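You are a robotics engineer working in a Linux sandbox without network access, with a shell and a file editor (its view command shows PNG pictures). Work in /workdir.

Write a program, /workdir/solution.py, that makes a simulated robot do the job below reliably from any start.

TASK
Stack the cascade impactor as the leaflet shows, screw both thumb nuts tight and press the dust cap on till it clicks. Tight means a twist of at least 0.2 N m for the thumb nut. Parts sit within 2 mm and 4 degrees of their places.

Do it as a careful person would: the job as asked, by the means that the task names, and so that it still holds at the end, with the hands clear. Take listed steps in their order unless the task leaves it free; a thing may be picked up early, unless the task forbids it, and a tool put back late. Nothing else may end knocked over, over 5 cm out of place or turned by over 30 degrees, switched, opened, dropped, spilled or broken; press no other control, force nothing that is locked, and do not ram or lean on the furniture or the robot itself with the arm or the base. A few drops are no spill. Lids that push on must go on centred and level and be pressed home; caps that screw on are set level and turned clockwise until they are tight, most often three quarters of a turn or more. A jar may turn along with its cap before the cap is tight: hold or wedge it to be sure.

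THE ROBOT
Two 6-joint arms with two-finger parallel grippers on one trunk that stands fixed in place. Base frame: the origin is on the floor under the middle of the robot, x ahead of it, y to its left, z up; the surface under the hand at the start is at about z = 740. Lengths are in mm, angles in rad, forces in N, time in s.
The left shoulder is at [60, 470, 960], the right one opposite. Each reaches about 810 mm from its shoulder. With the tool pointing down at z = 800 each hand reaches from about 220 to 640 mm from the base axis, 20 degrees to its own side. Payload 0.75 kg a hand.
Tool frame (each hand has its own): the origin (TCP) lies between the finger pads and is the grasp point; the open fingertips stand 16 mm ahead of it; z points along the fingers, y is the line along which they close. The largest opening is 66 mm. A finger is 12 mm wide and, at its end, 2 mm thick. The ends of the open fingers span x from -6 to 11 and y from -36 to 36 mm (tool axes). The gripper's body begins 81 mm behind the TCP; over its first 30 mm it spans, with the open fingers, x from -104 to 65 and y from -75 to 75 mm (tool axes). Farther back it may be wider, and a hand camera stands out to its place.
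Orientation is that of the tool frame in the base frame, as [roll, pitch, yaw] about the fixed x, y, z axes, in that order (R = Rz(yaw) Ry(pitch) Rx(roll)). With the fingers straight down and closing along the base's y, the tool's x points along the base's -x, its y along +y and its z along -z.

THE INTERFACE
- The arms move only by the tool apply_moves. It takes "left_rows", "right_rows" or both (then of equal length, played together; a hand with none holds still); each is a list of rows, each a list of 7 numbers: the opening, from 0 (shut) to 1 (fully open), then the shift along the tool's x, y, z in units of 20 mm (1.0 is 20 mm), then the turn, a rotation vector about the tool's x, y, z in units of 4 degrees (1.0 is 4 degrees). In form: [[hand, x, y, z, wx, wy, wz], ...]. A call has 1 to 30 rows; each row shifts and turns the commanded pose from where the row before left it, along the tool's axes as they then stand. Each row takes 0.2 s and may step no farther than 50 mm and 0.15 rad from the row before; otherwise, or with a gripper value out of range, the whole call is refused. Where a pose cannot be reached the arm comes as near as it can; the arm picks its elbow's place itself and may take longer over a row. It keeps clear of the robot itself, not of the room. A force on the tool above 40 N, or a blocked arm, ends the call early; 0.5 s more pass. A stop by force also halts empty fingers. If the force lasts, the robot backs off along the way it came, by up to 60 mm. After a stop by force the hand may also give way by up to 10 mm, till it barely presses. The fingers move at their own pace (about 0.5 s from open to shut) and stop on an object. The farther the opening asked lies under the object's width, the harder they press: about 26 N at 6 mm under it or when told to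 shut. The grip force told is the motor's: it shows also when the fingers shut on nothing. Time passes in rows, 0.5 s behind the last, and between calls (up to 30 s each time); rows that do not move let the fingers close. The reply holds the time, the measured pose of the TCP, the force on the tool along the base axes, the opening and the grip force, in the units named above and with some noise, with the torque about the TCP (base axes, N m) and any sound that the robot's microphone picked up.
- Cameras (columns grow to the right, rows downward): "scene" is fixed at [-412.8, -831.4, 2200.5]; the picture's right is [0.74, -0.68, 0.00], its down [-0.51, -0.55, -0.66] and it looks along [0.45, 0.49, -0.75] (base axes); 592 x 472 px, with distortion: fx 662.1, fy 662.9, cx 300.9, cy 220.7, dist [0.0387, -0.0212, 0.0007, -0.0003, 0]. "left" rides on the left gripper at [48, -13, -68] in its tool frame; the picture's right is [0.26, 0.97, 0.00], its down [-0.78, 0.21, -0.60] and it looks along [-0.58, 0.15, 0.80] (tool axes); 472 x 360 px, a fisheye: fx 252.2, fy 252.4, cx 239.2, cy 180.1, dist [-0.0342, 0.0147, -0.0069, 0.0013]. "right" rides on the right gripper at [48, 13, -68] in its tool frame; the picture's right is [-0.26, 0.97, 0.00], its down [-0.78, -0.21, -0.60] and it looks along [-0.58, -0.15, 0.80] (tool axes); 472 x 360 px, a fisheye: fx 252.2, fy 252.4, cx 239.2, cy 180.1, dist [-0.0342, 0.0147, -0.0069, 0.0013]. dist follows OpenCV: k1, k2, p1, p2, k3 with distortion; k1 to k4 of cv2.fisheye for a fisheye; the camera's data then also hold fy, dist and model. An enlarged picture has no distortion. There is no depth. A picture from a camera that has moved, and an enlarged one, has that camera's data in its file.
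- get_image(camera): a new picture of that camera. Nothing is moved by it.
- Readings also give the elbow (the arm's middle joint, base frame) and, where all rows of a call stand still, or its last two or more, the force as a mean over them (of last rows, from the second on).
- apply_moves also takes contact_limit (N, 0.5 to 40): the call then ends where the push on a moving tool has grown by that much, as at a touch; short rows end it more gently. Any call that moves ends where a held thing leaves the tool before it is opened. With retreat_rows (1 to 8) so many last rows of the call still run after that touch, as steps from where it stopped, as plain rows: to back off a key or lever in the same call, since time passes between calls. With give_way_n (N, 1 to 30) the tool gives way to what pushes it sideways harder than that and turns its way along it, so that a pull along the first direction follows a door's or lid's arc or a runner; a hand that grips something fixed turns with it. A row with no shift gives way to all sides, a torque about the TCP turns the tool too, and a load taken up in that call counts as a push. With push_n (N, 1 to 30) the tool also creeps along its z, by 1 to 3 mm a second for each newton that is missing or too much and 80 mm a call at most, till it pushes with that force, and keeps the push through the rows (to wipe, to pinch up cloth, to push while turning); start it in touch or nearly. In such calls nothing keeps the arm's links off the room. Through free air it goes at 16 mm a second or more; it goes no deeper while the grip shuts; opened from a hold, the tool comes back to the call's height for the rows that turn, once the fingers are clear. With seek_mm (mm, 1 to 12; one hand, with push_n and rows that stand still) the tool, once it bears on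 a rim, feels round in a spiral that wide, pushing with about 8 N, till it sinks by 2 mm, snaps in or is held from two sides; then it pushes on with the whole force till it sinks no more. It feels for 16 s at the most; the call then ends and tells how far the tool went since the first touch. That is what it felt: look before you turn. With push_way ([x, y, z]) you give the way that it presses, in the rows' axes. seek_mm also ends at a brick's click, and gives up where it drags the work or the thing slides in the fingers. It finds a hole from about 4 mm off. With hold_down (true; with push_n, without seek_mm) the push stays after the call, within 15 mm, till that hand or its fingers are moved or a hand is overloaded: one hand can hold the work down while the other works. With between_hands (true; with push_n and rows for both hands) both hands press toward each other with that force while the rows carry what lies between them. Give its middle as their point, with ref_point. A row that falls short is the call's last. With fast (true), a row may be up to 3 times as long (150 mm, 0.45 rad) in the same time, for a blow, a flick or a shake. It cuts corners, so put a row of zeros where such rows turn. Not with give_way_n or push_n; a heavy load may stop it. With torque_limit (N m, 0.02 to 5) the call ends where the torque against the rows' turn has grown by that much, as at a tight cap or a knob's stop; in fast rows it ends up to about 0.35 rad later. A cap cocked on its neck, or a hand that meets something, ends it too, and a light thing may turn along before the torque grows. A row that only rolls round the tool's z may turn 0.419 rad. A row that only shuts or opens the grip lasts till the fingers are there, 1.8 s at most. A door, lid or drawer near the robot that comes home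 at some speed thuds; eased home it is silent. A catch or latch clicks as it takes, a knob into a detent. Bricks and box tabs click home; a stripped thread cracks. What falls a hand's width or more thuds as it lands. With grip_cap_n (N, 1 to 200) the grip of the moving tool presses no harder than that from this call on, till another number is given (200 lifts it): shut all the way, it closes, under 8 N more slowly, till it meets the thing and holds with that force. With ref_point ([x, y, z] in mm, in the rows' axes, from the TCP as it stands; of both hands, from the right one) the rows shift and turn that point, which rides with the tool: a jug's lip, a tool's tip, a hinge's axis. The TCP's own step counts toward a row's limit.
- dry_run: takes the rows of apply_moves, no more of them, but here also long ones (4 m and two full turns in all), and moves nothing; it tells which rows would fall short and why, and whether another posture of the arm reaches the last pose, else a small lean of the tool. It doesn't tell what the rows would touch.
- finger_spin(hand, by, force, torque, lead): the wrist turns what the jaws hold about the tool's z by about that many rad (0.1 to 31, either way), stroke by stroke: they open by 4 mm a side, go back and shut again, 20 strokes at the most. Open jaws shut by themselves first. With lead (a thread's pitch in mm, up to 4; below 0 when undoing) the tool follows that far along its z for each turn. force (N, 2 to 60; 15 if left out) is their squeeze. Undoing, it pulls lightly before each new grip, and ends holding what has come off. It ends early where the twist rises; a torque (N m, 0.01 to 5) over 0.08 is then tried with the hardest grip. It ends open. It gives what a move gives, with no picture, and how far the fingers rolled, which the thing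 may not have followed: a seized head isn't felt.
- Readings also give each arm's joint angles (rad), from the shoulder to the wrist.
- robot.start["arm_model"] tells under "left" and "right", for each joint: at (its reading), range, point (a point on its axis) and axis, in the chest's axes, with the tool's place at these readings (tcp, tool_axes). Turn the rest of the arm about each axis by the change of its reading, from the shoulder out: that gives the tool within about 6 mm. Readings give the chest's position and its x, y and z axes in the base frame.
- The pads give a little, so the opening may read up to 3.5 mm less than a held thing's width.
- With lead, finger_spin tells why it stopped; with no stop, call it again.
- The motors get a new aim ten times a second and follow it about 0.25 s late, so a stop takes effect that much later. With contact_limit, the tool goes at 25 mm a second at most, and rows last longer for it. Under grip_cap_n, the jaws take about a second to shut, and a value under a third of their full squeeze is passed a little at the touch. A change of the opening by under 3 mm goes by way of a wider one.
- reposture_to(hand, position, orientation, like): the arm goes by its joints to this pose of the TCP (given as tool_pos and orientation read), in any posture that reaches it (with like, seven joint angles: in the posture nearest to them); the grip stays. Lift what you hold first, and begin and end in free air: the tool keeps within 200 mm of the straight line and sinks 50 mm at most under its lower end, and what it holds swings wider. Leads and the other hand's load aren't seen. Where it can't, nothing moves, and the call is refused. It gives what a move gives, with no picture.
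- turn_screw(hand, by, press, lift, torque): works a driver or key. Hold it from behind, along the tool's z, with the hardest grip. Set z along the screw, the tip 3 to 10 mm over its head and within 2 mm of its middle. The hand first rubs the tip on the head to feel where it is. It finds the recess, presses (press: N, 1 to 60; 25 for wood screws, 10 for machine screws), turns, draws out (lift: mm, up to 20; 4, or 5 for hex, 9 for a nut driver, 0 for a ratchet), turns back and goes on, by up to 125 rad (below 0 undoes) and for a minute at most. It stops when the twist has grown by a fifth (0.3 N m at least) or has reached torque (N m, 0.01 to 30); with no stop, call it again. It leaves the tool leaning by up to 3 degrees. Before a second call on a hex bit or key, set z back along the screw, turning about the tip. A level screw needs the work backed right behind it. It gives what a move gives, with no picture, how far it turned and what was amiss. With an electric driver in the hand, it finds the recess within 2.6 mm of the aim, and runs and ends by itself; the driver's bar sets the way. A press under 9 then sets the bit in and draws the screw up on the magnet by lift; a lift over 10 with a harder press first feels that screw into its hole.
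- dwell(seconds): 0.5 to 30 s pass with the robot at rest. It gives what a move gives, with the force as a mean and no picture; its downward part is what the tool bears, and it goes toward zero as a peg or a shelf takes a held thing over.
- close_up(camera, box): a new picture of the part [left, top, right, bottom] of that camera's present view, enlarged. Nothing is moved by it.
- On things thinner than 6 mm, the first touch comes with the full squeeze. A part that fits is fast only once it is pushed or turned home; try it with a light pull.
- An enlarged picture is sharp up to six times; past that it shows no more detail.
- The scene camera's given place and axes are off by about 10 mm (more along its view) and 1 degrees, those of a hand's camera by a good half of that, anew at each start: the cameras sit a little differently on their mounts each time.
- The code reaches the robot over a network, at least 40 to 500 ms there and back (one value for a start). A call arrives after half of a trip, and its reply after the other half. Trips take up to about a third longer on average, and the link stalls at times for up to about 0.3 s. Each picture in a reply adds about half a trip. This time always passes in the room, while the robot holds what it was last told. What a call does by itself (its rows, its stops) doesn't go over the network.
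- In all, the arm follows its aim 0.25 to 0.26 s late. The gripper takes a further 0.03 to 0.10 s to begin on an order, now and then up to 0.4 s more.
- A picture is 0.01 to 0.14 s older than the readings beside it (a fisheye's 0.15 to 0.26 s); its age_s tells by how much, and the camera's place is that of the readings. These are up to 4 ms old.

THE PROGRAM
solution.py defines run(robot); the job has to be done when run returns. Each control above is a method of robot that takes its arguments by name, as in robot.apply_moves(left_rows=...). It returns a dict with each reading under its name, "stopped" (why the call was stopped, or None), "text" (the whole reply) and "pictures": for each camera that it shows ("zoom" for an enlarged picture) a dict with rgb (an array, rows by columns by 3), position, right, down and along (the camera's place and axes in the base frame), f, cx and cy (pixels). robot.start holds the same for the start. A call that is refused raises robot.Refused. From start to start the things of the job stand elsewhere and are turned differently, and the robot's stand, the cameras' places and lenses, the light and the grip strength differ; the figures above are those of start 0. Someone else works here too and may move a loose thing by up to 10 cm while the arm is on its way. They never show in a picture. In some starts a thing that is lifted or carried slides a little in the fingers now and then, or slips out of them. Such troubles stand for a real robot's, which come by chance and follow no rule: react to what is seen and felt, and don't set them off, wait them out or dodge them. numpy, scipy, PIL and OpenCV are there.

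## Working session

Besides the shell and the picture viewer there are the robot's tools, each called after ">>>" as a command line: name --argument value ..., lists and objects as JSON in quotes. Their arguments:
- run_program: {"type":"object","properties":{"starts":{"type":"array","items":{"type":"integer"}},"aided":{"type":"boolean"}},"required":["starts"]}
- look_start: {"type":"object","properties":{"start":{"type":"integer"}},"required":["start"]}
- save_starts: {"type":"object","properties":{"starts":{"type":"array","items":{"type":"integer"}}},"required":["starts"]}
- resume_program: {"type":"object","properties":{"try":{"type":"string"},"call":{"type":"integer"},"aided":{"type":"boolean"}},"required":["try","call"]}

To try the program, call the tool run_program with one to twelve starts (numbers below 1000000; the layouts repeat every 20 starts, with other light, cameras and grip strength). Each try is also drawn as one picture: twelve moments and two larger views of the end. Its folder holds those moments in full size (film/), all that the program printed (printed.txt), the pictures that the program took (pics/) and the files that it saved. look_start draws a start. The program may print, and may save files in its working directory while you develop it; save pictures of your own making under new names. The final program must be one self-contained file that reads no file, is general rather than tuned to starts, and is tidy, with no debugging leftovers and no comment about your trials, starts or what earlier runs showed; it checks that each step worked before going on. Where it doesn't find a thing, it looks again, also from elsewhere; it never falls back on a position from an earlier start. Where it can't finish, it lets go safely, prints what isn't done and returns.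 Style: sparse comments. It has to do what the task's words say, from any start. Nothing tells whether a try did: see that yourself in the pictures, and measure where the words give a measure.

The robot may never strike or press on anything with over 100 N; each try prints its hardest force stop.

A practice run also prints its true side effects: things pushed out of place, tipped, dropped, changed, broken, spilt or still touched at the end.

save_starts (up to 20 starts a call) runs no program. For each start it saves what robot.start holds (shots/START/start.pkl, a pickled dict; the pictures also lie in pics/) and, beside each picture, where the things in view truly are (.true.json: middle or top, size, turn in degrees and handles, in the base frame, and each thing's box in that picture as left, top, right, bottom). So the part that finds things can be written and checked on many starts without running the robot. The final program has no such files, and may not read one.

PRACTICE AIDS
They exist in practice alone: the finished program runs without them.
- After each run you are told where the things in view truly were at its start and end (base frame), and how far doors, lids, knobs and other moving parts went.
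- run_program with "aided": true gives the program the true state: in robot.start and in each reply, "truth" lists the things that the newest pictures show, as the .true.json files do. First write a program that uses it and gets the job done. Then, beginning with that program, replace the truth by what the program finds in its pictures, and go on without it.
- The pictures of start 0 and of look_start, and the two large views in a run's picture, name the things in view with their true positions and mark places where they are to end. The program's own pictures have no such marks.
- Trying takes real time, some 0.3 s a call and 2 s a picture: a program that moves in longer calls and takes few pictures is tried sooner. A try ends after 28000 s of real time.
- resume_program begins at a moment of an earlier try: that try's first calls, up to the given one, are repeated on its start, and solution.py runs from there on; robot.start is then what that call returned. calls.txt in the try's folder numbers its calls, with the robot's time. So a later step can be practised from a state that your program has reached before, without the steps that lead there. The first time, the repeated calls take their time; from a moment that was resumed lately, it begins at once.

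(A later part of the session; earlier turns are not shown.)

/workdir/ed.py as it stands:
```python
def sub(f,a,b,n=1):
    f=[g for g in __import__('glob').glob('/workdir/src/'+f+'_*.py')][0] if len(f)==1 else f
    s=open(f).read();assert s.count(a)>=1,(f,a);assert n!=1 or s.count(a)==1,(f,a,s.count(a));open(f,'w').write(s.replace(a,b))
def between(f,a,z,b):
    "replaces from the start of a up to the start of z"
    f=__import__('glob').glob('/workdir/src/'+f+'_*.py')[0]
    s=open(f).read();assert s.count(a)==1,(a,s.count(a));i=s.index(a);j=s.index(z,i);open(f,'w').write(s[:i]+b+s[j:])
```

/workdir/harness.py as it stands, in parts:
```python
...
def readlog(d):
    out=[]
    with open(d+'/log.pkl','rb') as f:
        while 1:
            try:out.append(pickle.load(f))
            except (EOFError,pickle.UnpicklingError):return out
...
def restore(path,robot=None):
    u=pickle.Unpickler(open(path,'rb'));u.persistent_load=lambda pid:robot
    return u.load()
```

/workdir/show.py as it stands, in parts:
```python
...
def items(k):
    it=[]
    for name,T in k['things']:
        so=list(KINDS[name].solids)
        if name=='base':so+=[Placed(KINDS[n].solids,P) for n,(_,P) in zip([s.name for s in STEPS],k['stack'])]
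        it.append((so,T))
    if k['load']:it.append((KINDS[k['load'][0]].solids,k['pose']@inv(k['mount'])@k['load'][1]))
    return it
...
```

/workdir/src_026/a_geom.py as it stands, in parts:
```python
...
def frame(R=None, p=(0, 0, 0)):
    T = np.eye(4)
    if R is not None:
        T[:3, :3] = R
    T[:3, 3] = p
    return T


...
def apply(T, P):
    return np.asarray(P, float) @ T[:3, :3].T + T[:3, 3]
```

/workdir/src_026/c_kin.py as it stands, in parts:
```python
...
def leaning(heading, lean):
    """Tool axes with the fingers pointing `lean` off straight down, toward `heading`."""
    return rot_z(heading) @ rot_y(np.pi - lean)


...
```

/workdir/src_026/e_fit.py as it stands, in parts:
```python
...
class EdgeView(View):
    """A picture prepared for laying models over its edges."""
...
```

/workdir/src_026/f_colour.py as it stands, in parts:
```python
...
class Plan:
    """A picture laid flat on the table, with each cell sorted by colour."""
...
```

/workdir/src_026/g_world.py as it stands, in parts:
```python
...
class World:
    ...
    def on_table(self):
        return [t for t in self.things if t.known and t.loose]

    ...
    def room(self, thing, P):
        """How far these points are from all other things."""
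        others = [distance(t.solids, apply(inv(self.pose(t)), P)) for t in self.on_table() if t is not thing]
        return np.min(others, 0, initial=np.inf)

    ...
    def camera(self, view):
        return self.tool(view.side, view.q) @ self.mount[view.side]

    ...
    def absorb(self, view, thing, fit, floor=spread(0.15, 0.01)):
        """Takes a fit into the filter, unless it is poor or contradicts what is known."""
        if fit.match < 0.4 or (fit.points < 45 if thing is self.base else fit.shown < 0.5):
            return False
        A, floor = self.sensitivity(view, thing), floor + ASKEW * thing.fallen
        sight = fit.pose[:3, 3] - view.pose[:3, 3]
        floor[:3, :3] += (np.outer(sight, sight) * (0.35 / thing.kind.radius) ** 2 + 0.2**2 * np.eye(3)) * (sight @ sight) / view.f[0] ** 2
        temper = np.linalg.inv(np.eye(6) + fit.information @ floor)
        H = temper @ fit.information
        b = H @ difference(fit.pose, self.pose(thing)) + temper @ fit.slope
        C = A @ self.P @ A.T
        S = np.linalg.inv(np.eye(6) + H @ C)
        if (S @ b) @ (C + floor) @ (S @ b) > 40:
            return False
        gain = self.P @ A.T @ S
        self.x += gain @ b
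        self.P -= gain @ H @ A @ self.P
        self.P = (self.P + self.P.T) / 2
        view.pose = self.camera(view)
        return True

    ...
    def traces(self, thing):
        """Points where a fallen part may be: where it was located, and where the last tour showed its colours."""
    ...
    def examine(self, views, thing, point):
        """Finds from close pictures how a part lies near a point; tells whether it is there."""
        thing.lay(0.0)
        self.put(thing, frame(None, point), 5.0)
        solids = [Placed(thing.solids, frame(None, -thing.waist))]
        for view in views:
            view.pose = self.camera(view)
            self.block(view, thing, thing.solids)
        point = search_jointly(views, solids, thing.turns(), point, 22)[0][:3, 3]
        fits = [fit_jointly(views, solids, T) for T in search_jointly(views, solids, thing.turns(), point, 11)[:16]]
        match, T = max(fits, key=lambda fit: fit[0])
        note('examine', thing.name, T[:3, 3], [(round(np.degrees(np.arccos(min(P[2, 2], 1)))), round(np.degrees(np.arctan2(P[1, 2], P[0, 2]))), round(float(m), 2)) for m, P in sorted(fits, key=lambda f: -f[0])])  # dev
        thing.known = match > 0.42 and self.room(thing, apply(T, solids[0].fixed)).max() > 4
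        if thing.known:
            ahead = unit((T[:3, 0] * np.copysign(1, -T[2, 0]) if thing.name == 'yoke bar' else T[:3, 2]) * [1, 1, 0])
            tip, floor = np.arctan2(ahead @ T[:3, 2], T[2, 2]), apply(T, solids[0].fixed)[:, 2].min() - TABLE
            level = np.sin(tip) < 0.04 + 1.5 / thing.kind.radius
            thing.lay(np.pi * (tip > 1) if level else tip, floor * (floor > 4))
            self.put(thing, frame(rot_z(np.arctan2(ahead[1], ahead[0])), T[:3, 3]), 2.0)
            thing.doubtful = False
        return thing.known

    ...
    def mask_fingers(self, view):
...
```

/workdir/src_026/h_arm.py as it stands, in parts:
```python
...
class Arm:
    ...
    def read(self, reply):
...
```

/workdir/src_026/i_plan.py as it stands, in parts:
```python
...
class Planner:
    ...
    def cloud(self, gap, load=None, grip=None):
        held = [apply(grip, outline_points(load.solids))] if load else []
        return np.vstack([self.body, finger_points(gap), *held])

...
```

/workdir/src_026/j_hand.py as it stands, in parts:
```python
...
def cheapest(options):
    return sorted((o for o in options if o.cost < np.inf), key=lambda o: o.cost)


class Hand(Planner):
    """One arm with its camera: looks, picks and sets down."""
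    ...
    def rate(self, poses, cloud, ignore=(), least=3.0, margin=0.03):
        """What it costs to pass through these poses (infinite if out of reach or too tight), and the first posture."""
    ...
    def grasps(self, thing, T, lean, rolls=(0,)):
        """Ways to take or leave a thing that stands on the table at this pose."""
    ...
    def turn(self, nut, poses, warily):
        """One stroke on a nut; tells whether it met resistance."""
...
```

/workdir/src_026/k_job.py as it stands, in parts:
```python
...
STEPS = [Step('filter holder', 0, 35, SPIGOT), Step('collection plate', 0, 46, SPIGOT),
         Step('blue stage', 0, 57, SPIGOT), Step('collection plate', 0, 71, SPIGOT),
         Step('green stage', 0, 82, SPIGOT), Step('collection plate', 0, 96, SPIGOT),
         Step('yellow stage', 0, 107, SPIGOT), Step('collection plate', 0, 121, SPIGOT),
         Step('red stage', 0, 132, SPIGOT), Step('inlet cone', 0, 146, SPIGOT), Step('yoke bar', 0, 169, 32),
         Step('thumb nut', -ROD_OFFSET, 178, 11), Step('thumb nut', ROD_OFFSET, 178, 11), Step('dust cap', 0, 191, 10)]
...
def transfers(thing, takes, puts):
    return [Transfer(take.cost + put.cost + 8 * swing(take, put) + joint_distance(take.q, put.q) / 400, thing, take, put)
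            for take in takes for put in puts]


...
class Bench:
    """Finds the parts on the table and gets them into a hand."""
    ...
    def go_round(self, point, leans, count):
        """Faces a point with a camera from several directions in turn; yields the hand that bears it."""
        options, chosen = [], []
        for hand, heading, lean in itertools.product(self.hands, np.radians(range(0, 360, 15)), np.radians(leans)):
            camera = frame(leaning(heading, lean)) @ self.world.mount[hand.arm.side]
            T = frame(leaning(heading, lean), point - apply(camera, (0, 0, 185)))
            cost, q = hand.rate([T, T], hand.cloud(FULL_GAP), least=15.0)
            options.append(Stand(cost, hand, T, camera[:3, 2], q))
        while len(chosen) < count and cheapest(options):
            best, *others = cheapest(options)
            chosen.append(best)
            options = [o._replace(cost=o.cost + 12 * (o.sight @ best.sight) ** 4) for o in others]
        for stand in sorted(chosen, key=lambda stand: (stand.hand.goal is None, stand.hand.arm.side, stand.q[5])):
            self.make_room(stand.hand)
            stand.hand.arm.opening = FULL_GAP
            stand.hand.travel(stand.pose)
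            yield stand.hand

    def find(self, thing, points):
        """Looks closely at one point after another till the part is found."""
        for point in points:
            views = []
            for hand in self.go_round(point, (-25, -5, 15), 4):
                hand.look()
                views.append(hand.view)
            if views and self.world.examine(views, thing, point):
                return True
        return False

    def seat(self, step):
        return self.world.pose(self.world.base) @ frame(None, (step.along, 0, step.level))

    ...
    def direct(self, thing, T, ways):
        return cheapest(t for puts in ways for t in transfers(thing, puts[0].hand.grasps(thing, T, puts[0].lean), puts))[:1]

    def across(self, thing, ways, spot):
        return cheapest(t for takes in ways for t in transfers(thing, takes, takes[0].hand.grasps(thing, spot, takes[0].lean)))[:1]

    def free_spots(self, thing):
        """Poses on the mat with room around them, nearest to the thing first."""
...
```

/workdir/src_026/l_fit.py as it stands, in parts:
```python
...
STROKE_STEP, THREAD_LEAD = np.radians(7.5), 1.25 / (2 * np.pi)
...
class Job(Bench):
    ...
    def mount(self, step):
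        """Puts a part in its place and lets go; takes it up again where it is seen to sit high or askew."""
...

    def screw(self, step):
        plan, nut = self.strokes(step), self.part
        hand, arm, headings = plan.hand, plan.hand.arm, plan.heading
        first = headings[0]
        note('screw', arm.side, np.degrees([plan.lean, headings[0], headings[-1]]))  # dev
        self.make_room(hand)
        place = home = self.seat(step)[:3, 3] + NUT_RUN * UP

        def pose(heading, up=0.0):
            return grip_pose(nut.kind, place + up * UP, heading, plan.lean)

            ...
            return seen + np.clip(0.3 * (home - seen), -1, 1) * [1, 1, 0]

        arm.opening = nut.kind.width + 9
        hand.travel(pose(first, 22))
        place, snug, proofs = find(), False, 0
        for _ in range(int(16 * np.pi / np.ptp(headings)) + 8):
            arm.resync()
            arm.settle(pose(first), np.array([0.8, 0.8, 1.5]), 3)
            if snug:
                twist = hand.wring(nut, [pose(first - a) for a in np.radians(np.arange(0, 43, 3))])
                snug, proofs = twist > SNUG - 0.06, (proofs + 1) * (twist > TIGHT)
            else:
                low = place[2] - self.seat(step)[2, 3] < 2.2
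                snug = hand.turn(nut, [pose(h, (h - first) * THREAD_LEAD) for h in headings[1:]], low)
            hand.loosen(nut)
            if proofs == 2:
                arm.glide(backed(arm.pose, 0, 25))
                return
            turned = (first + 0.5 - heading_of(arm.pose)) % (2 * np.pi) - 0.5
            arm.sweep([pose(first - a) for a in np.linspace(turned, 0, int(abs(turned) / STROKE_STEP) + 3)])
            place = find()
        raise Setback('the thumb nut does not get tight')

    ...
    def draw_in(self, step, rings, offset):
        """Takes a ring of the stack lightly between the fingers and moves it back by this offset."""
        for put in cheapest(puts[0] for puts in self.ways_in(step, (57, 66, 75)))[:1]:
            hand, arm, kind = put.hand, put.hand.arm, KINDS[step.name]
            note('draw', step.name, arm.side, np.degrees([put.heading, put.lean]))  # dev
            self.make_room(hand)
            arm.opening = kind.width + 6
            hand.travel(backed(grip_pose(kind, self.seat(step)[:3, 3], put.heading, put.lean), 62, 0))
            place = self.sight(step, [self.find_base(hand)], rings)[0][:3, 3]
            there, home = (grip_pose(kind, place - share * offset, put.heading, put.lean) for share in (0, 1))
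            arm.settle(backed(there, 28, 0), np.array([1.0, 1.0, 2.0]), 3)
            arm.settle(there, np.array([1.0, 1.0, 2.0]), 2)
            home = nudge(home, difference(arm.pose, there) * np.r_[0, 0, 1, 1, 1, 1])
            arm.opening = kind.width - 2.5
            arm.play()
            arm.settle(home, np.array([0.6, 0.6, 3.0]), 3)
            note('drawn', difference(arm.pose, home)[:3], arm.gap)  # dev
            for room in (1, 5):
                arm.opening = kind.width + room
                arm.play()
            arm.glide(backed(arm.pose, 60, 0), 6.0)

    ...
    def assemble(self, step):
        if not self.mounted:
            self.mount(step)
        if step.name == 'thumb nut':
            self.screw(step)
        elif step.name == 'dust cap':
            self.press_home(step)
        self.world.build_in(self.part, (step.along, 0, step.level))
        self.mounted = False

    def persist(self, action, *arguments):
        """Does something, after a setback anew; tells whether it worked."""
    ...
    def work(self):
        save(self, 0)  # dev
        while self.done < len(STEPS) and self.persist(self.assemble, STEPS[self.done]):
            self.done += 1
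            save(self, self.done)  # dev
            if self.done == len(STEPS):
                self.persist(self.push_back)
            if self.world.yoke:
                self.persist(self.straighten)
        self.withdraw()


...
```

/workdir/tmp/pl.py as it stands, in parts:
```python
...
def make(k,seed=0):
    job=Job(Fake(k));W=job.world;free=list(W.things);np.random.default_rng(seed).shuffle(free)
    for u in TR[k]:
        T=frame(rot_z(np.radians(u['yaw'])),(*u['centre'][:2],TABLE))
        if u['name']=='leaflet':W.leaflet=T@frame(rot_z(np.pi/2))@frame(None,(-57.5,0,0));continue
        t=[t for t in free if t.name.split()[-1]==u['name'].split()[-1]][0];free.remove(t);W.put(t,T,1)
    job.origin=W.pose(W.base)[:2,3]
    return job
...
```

```bash
cd /workdir; cat tmp/mock.py
```

```text
# control-flow test with an ideal robot and perfect sight, on true layouts with random arm errors
import sys;sys.path[:0]=['/workdir','/workdir/tmp']
from pl import *
import l_fit,j_hand,g_world,k_job
LOG=[]
for m in (l_fit,j_hand,g_world,k_job):m.note=lambda *a,**k:LOG.append(a)
l_fit.save=lambda *a:None
class V:
    carried=[];blockers=[]
    def fit(s,so,T,*a,**k):return Fit(T,np.eye(6),np.zeros(6),.8,1,100)
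def look(s,*f):
    s.view=V();s.view.side,s.view.q=s.arm.side,s.arm.q;s.arm.robot.pics+=1;return True
Hand.look=look
def bf(s,t,e):
    j=s.arm.robot.job;st=STEPS[j.done]
    return inv(s.arm.pose)@j.seat(st)@frame(None,(0,0,max(7-s.arm.robot.turn*.2,0)*('nut' in st.name)))
Hand.between_fingers=bf
World.review=lambda s,v:None;Bench.tour=lambda s:[]
class Robot:
    Refused=KeyError
    def __init__(s,job):
        s.job=job;s.T={h.arm.side:forward(h.arm.side,h.arm.q) for h in job.hands};s.turn=0;s.t=0;s.pics=0;s.low=99
    def reply(s,side,gap):
        arm=s.job.hands[side=='right'].arm;q=inverse(side,s.T[side],arm.aim,-.2);q=q+(q+arm.trim-arm.aim_for(q));T=forward(side,q)
        st=STEPS[min(s.job.done,13)];w=KINDS[st.name].width
        w=next((k for k in (w,50,27,26,20) if abs(gap+10-k)<.1),0)
        if 'nut' in st.name and s.job.mounted:s.turn+=bool(w)*abs(difference(T,forward(side,arm.q))[5])
        else:s.turn=0
        return {side+'_orientation':Rotation.from_matrix(T[:3,:3]).as_euler('xyz'),side+'_tool_pos':T[:3,3],side+'_joint angles':np.insert(q*arm.signs,2,0),
          side+'_finger_gap':max(gap,w-1),side+'_ft_force':[0,0,15],side+'_ft_torque':[0,0,.4*(s.turn>36 and w>0)],'heard':'snap','stopped':None}
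    def apply_moves(s,**k):
        (key,rows),=k.items();side=key[:-5];assert len(rows)<=30
        for r in rows:s.T[side]=s.T[side]@frame(rot(np.array(r[4:])*ROW_TURN),np.array(r[1:4])*20)
        s.t+=.2*len(rows)+.9
        return s.reply(side,rows[-1][0]*66)
    def reposture_to(s,hand,position,orientation,like):
        s.T[hand]=frame(Rotation.from_euler('xyz',orientation).as_matrix(),position);s.t+=1.2
        return s.reply(hand,s.job.hands[hand=='right'].arm.opening)
af=Arm.aim_for;Arm.aim_for=lambda s,q,way=0:af(s,q)
for k in map(int,sys.argv[1:]):
    job=make(k%20);R=job.robot=Robot(job);W=job.world;t0=time.time();LOG.clear();g=np.random.default_rng(k)
    if k>=20:
        W.x[:56]=g.normal(size=56)*np.tile(ARM_ERRORS,2)*.6;W.leaflet[:2,3]+=g.normal(size=2)*3
    b0=W.x[W.base.slot].copy()
    for h in job.hands:h.arm.robot=R;h.arm.reposture(h.arm.rest)
    print(k,end=' ');job.work();print('done',job.done,'t',round(R.t),'pics',R.pics,'cpu',round(time.time()-t0),'picks',sum(a[0]=='==' for a in LOG),'sights',sum(a[0]=='sight' for a in LOG),(W.x[W.base.slot]-b0).round(1),flush=True)
```

```bash
cd /workdir && export OMP_NUM_THREADS=1 && python - <<'E'
from ed import *
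sub('l',"    def screw(self, step):\n",'''    def screw(self, step, tight):
        """Turns a nut stroke by stroke: nearly home, or till it has twice borne the full twist."""
''')
sub('l','''            if snug:
                twist''','''            left = place[2] - self.seat(step)[2, 3]
            if snug:
                twist''')
sub('l','''                low = place[2] - self.seat(step)[2, 3] < 2.2
                snug = hand.turn(nut, [pose(h, (h - first) * THREAD_LEAD) for h in headings[1:]], low)
''','''                snug = hand.turn(nut, [pose(h, (h - first) * THREAD_LEAD) for h in headings[1:]], left < 2.2)
''')
sub('l',"            if proofs == 2:\n","            if proofs == 2 or (not tight and (snug or left < 1.8)):\n")
sub('l','''            self.screw(step)
''','''            # A tight nut may clamp the rings, so they are lined up before the last turn.
            self.screw(step, tight=False)
            self.persist(self.straighten)
            self.screw(step, tight=True)
''')
sub('l','''            if self.done == len(STEPS):
                self.persist(self.push_back)
            if self.world.yoke:
                self.persist(self.straighten)
''','''        if self.done == len(STEPS):
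            self.persist(self.push_back)
            self.persist(self.straighten)
''')
E
cat > tmp/tc.py <<'E'
# collects, for each first examine after a tour in run 026, world + plans + true place
import sys,glob,pickle,re;sys.path[:0]=['/workdir/src','/workdir']
from l_fit import *
from harness import *
out=[]
for d in sorted(glob.glob('runs/026*')):
    L=readlog(d);O=open(d+'/out.txt').read().split('\n')
    for l in O:
        if ' review ' not in l:continue
        n=int(l.split()[0]);S=sorted((int(f.split('_')[-1][:-4]),f) for f in glob.glob(d+'/state_ex_*'))
        S=[s for s in S if n<=s[0]<n+25]
        if not S:continue
        job,views,thing,point=restore(S[0][1]);W=job.world
        pics=[x for x in L[:n+1] if x['name']=='get_image'][-12:];V=[]
        for x in pics:
            side=x['kw']['camera'];arm=job.hands[side=='right'].arm
            arm.read([y for y in L[:x['n']] if side+'_tool_pos' in y['r']][-1]['r'])
            v=EdgeView(x['r']['pictures'][side]);v.side,v.q,v.gap=side,arm.q,arm.gap;W.mask_fingers(v);v.pose=W.camera(v);V.append(v)
        tr={t['name']+str(round(t['centre'][0]/5)):t for x in pics for t in x['r'].get('truth',[]) if t['name'].split()[-1]==thing.name.split()[-1]}.values()
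        tr=[t for t in tr if all(np.linalg.norm(W.pose(o)[:2,3]-t['centre'][:2])>6 for o in W.on_table() if o is not thing) and t['centre'][2]<800]
        W.plans=[Plan(v) for v in V]
        out.append((d[-4:],n,W,thing,[np.array(t['centre']) for t in tr]))
        print(d[-4:],n,thing.name,[(t['name'],t['tilt'],t['centre']) for t in tr][:2],flush=True)
import zlib;open('tmp/tc.z','wb').write(zlib.compress(pickle.dumps(out),1))
E
time python tmp/tc.py > tmp/tc.txt; wc -l tmp/tc.txt; awk 'NR%6==0' tmp/tc.txt | cut -c1-170; ls -la tmp/tc.z
```

```text
86 tmp/tc.txt
2000 411 dust cap [('dust cap', 0, [452.0, -182.0, 748.0])]
2000 989 yoke bar [('yoke bar', 0, [304.0, -210.0, 744.0])]
2005 272 dust cap [('dust cap', 0, [335.0, -174.0, 8.0])]
2005 890 yellow stage [('jet stage', 0, [433.0, 201.0, 749.0])]
2008 224 thumb nut [('thumb nut', 90, [405.0, -118.0, 753.0])]
2008 652 red stage [('jet stage', 14, [424.0, -327.0, 754.0])]
2012 318 dust cap [('dust cap', 0, [304.0, -151.0, 748.0])]
2012 905 yellow stage [('jet stage', 9, [315.0, 313.0, 766.0])]
2016 332 dust cap [('dust cap', 90, [546.0, -97.0, 750.0])]
2016 774 red stage [('jet stage', 180, [408.0, -229.0, 749.0])]
2019 275 thumb nut [('thumb nut', 0, [439.0, -257.0, 747.0])]
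2019 728 collection plate [('collection plate', 0, [385.0, 299.0, 748.0]), ('collection plate', 0, [536.0, 311.0, 748.0])]
3010 246 collection plate [('collection plate', 12, [391.0, -71.0, 752.0])]
3010 1585 dust cap [('dust cap', 180, [525.0, -101.0, 748.0])]
-rw-r--r-- 1 agent agent 0 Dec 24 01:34 tmp/tc.zbash:  9047 Killed                     python tmp/tc.py > tmp/tc.txt

real	2m11.487s
user	1m32.633s
sys	0m19.425s
```

```bash
cd /workdir && export OMP_NUM_THREADS=1 && python - <<'E'
s=open('tmp/tc.py').read()
s=s.replace("W.plans=[Plan(v) for v in V]","P=[Plan(v) for v in V];p=Plan.__new__(Plan);p.colour={c:sum(q.colour[c].astype(np.uint8) for q in P) for c in P[0].colour};p.seen=sum(q.seen.astype(np.float16) for q in P)+np.float16(2.2);W.plans=[p]")
open('tmp/tc.py','w').write(s)
E
python tmp/tc.py > tmp/tc.txt; ls -la tmp/tc.z
cat > tmp/tc2.py <<'E'
import sys,pickle,zlib;sys.path[:0]=['/workdir/src','/workdir']
from l_fit import *
import collections;R=collections.defaultdict(list)
for d,n,W,t,tr in pickle.loads(zlib.decompress(open('tmp/tc.z','rb').read())):
    W.plans[0].seen=W.plans[0].seen.astype(float);t.known=False
    P=W.traces(t);tr=[x for x in tr if x[2]>700]
    r=next((k for k,p in enumerate(P) if any(np.linalg.norm((p-x)[:2])<20 for x in tr)),9) if tr else '-'
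    R[t.name.split()[-1]].append(r)
    if r!=0:print(d,n,t.name,r,[x[:2].astype(int).tolist() for x in tr][:2],[p[:2].astype(int).tolist() for p in P],round(W.leaflet[0,3]))
for k,v in R.items():print(k,''.join(map(str,v)))
E
python tmp/tc2.py
```

```text
-rw-r--r-- 1 agent agent 20877263 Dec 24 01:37 tmp/tc.z
2000 73 thumb nut 9 [[445, -563]] [[342, 188], [352, 210], [526, -18]] 514
2000 244 thumb nut - [] [[340, 188], [340, 218], [360, 204]] 514
2000 289 thumb nut - [] [[344, 188], [354, 210], [526, -18]] 514
2000 352 thumb nut - [] [[344, 190], [344, 218], [526, -18]] 514
2000 879 collection plate 1 [[425, -324]] [[150, 436], [428, -332], [426, 14]] 514
2005 124 thumb nut - [] [[448, 380], [426, 370], [428, 394]] 582
2005 169 thumb nut - [] [[596, 14], [440, 368], [416, 378]] 582
2005 214 thumb nut - [] [[594, 16], [442, 390], [432, 368]] 582
2005 272 dust cap - [] [[636, 522], [672, 544], [546, 604]] 582
2005 399 dust cap - [] [[634, 512], [672, 554], [582, 512]] 582
2005 523 dust cap - [] [[636, 510], [540, 550], [670, 552]] 582
2005 662 collection plate - [] [[342, -58], [486, 50], [474, -40]] 582
2012 197 thumb nut - [] [[366, 236], [346, 222], [372, 212]] 516
2012 242 thumb nut - [] [[360, 208], [362, 236], [526, -20]] 516
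2016 488 collection plate 1 [[279, 170]] [[456, -66], [278, 168], [468, -100]] 558
2019 897 inlet cone 1 [[454, 541]] [[150, 162], [472, 536], [150, -334]] 574
2019 986 inlet cone 9 [[506, 380]] [[522, 362], [150, 326], [234, -156]] 574
3004 331 yellow stage - [] [[628, -62], [662, 394], [670, -246]] 622
3010 246 collection plate 1 [[391, -71]] [[150, 396], [396, -70], [574, -322]] 568
3010 1143 thumb nut - [] [[150, 438], [578, -114], [150, 392]] 568
nut 90---0---00000--000000-
cap 00---0000000000000000
stage 000000000000000-
plate 01-0000100010
bar 0000
cone 000000190
```

```bash
cd /workdir && export OMP_NUM_THREADS=1 && python - <<'E'
from ed import *
sub('g',"match > 0.42 and self.room(thing, apply","match > 0.5 and self.room(thing, apply")
sub('k',"if views and self.world.examine","if len(views) > 1 and self.world.examine")
sub('k','''        for hand, heading, lean in itertools.product(self.hands, np.radians(range(0, 360, 15)), np.radians(leans)):
            camera = frame(leaning(heading, lean)) @ self.world.mount[hand.arm.side]
            T = frame(leaning(heading, lean), point - apply(camera, (0, 0, 185)))
            cost, q = hand.rate([T, T], hand.cloud(FULL_GAP), least=15.0)
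            options.append(Stand(cost, hand, T, camera[:3, 2], q))
''','''        for hand, heading, lean, far in itertools.product(self.hands, range(0, 360, 15), leans, (185, 260)):
            R = leaning(*np.radians([heading, lean]))
            camera = frame(R) @ self.world.mount[hand.arm.side]
            T = frame(R, point - apply(camera, (0, 0, far)))
            cost, q = hand.rate([T, T], hand.cloud(FULL_GAP), least=15.0)
            options.append(Stand(cost + far / 6, hand, T, camera[:3, 2], q))
''')
E
cat > tmp/gr.py <<'E'
import sys;sys.path[:0]=['/workdir','/workdir/tmp']
from pl import *
import collections
Hand.travel=lambda s,T:G.append(T);Bench.make_room=lambda *a:None
for k in map(int,sys.argv[1:]):
    job=make(k);W=job.world;g=np.random.default_rng(k);o=[];t0=time.time()
    while len(o)<14:
        p=W.pose(W.base)[:3,3]+np.r_[g.uniform(-130,130,2),15]
        if W.room(None,p)<8 or p[0]>W.leaflet[0,3]-15:continue
        G=[];list(job.go_round(p,(-25,-5,15),4));o.append(''.join('nf'[int(np.linalg.norm(T[:3,3]-p)>140)] for T in G) or str(p.round()))
    G=[];p=job.seat(STEPS[5])[:3,3];list(job.go_round(p,(15,30),3))
    print(k,o,[round(np.linalg.norm(T[:3,3]-p)) for T in G],round((time.time()-t0)/15,1))
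E
python tmp/gr.py 0 2 5 13 16 19
```

```text
0 ['ffnn', 'nnnn', 'nnnn', 'nnnn', 'nnnn', 'nnnn', 'nnnn', 'nnnn', 'nnnn', 'nnnn', 'nnnn', 'nnnn', 'nnnn', 'nnnn'] [101, 101, 101] 0.4
2 ['nnnn', 'fnnn', 'nnnn', 'nnnn', 'nnnn', 'nnnn', 'nnnn', 'nnnn', 'nnnn', 'ffnn', 'nnnn', 'nnnn', 'nnnn', 'nnnn'] [101, 101, 101] 0.4
5 ['nnnn', 'nnnn', 'nnnn', 'nnnn', 'nnnn', 'fnff', 'nnnn', 'nnnn', 'nnnn', 'nnnn', 'nnnn', 'nnnn', 'nnnn', 'nnnn'] [101, 101, 101] 0.4
13 ['fnnf', 'fnnf', 'nnnn', 'nnnn', 'nnnn', 'ffff', 'nnnn', 'nnnn', 'ffff', 'ffnf', 'nnnn', 'ffff', 'nnnn', 'fnnf'] [101, 101, 101] 0.4
16 ['nnnn', 'nnnf', 'nnnn', 'nnnn', 'nnnn', 'nnnn', 'nnnf', 'nnnn', 'nnnn', 'nnnn', 'nnnn', 'nnnn', 'nfnf', 'nnnn'] [101, 101, 101] 0.4
19 ['nnnn', 'nnff', 'nnnn', 'ffff', 'fnff', 'ffnn', 'nnff', 'nnnn', 'nnnn', 'nnnn', 'nnnn', 'ffnf', 'nnnn', 'nnnn'] [101, 101, 101] 0.3
```

```bash
cd /workdir && export OMP_NUM_THREADS=1 && python - <<'E'
from ed import *
sub('l',"for share in (0, 1))","for share in (0, 1.3))")
sub('g','''        floor[:3, :3] += (np.outer(sight, sight) * (0.35 / thing.kind.radius) ** 2 + 0.2**2 * np.eye(3)) * (sight @ sight) / view.f[0] ** 2
''','''        pixel_area = sight @ sight / view.f[0] ** 2
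        floor[:3, :3] += pixel_area * (np.outer(sight, sight) * (0.35 / thing.kind.radius) ** 2 + 0.2**2 * np.eye(3))
''')
sub('k','''        return cheapest(t for takes in ways for t in transfers(thing, takes, takes[0].hand.grasps(thing, spot, takes[0].lean)))[:1]
''','''        return cheapest(t for takes in ways
                        for t in transfers(thing, takes, takes[0].hand.grasps(thing, spot, takes[0].lean)))[:1]
''')
sub('k','''        return cheapest(t for puts in ways for t in transfers(thing, puts[0].hand.grasps(thing, T, puts[0].lean), puts))[:1]
''','''        return cheapest(t for puts in ways
                        for t in transfers(thing, puts[0].hand.grasps(thing, T, puts[0].lean), puts))[:1]
''')
E
python build.py; (python tmp/mock.py 13 0 & python tmp/mock.py 22 6; wait); cp tmp/full.py solution.py; rm -rf src_027; cp -r src src_027
```

```text
unused: []
2136 lines; long: []
22 done 14 t 1497 pics 151 cpu 63 picks 19 sights 131 [0. 0. 0.]
13 done 14 t 1387 pics 130 cpu 81 picks 14 sights 131 [ 0. -0.  0.]
6 done 14 t 1504 pics 153 cpu 30 picks 16 sights 131 [0. 0. 0.]
0 done 14 t 1383 pics 140 cpu 42 picks 16 sights 131 [0. 0. 0.]
```

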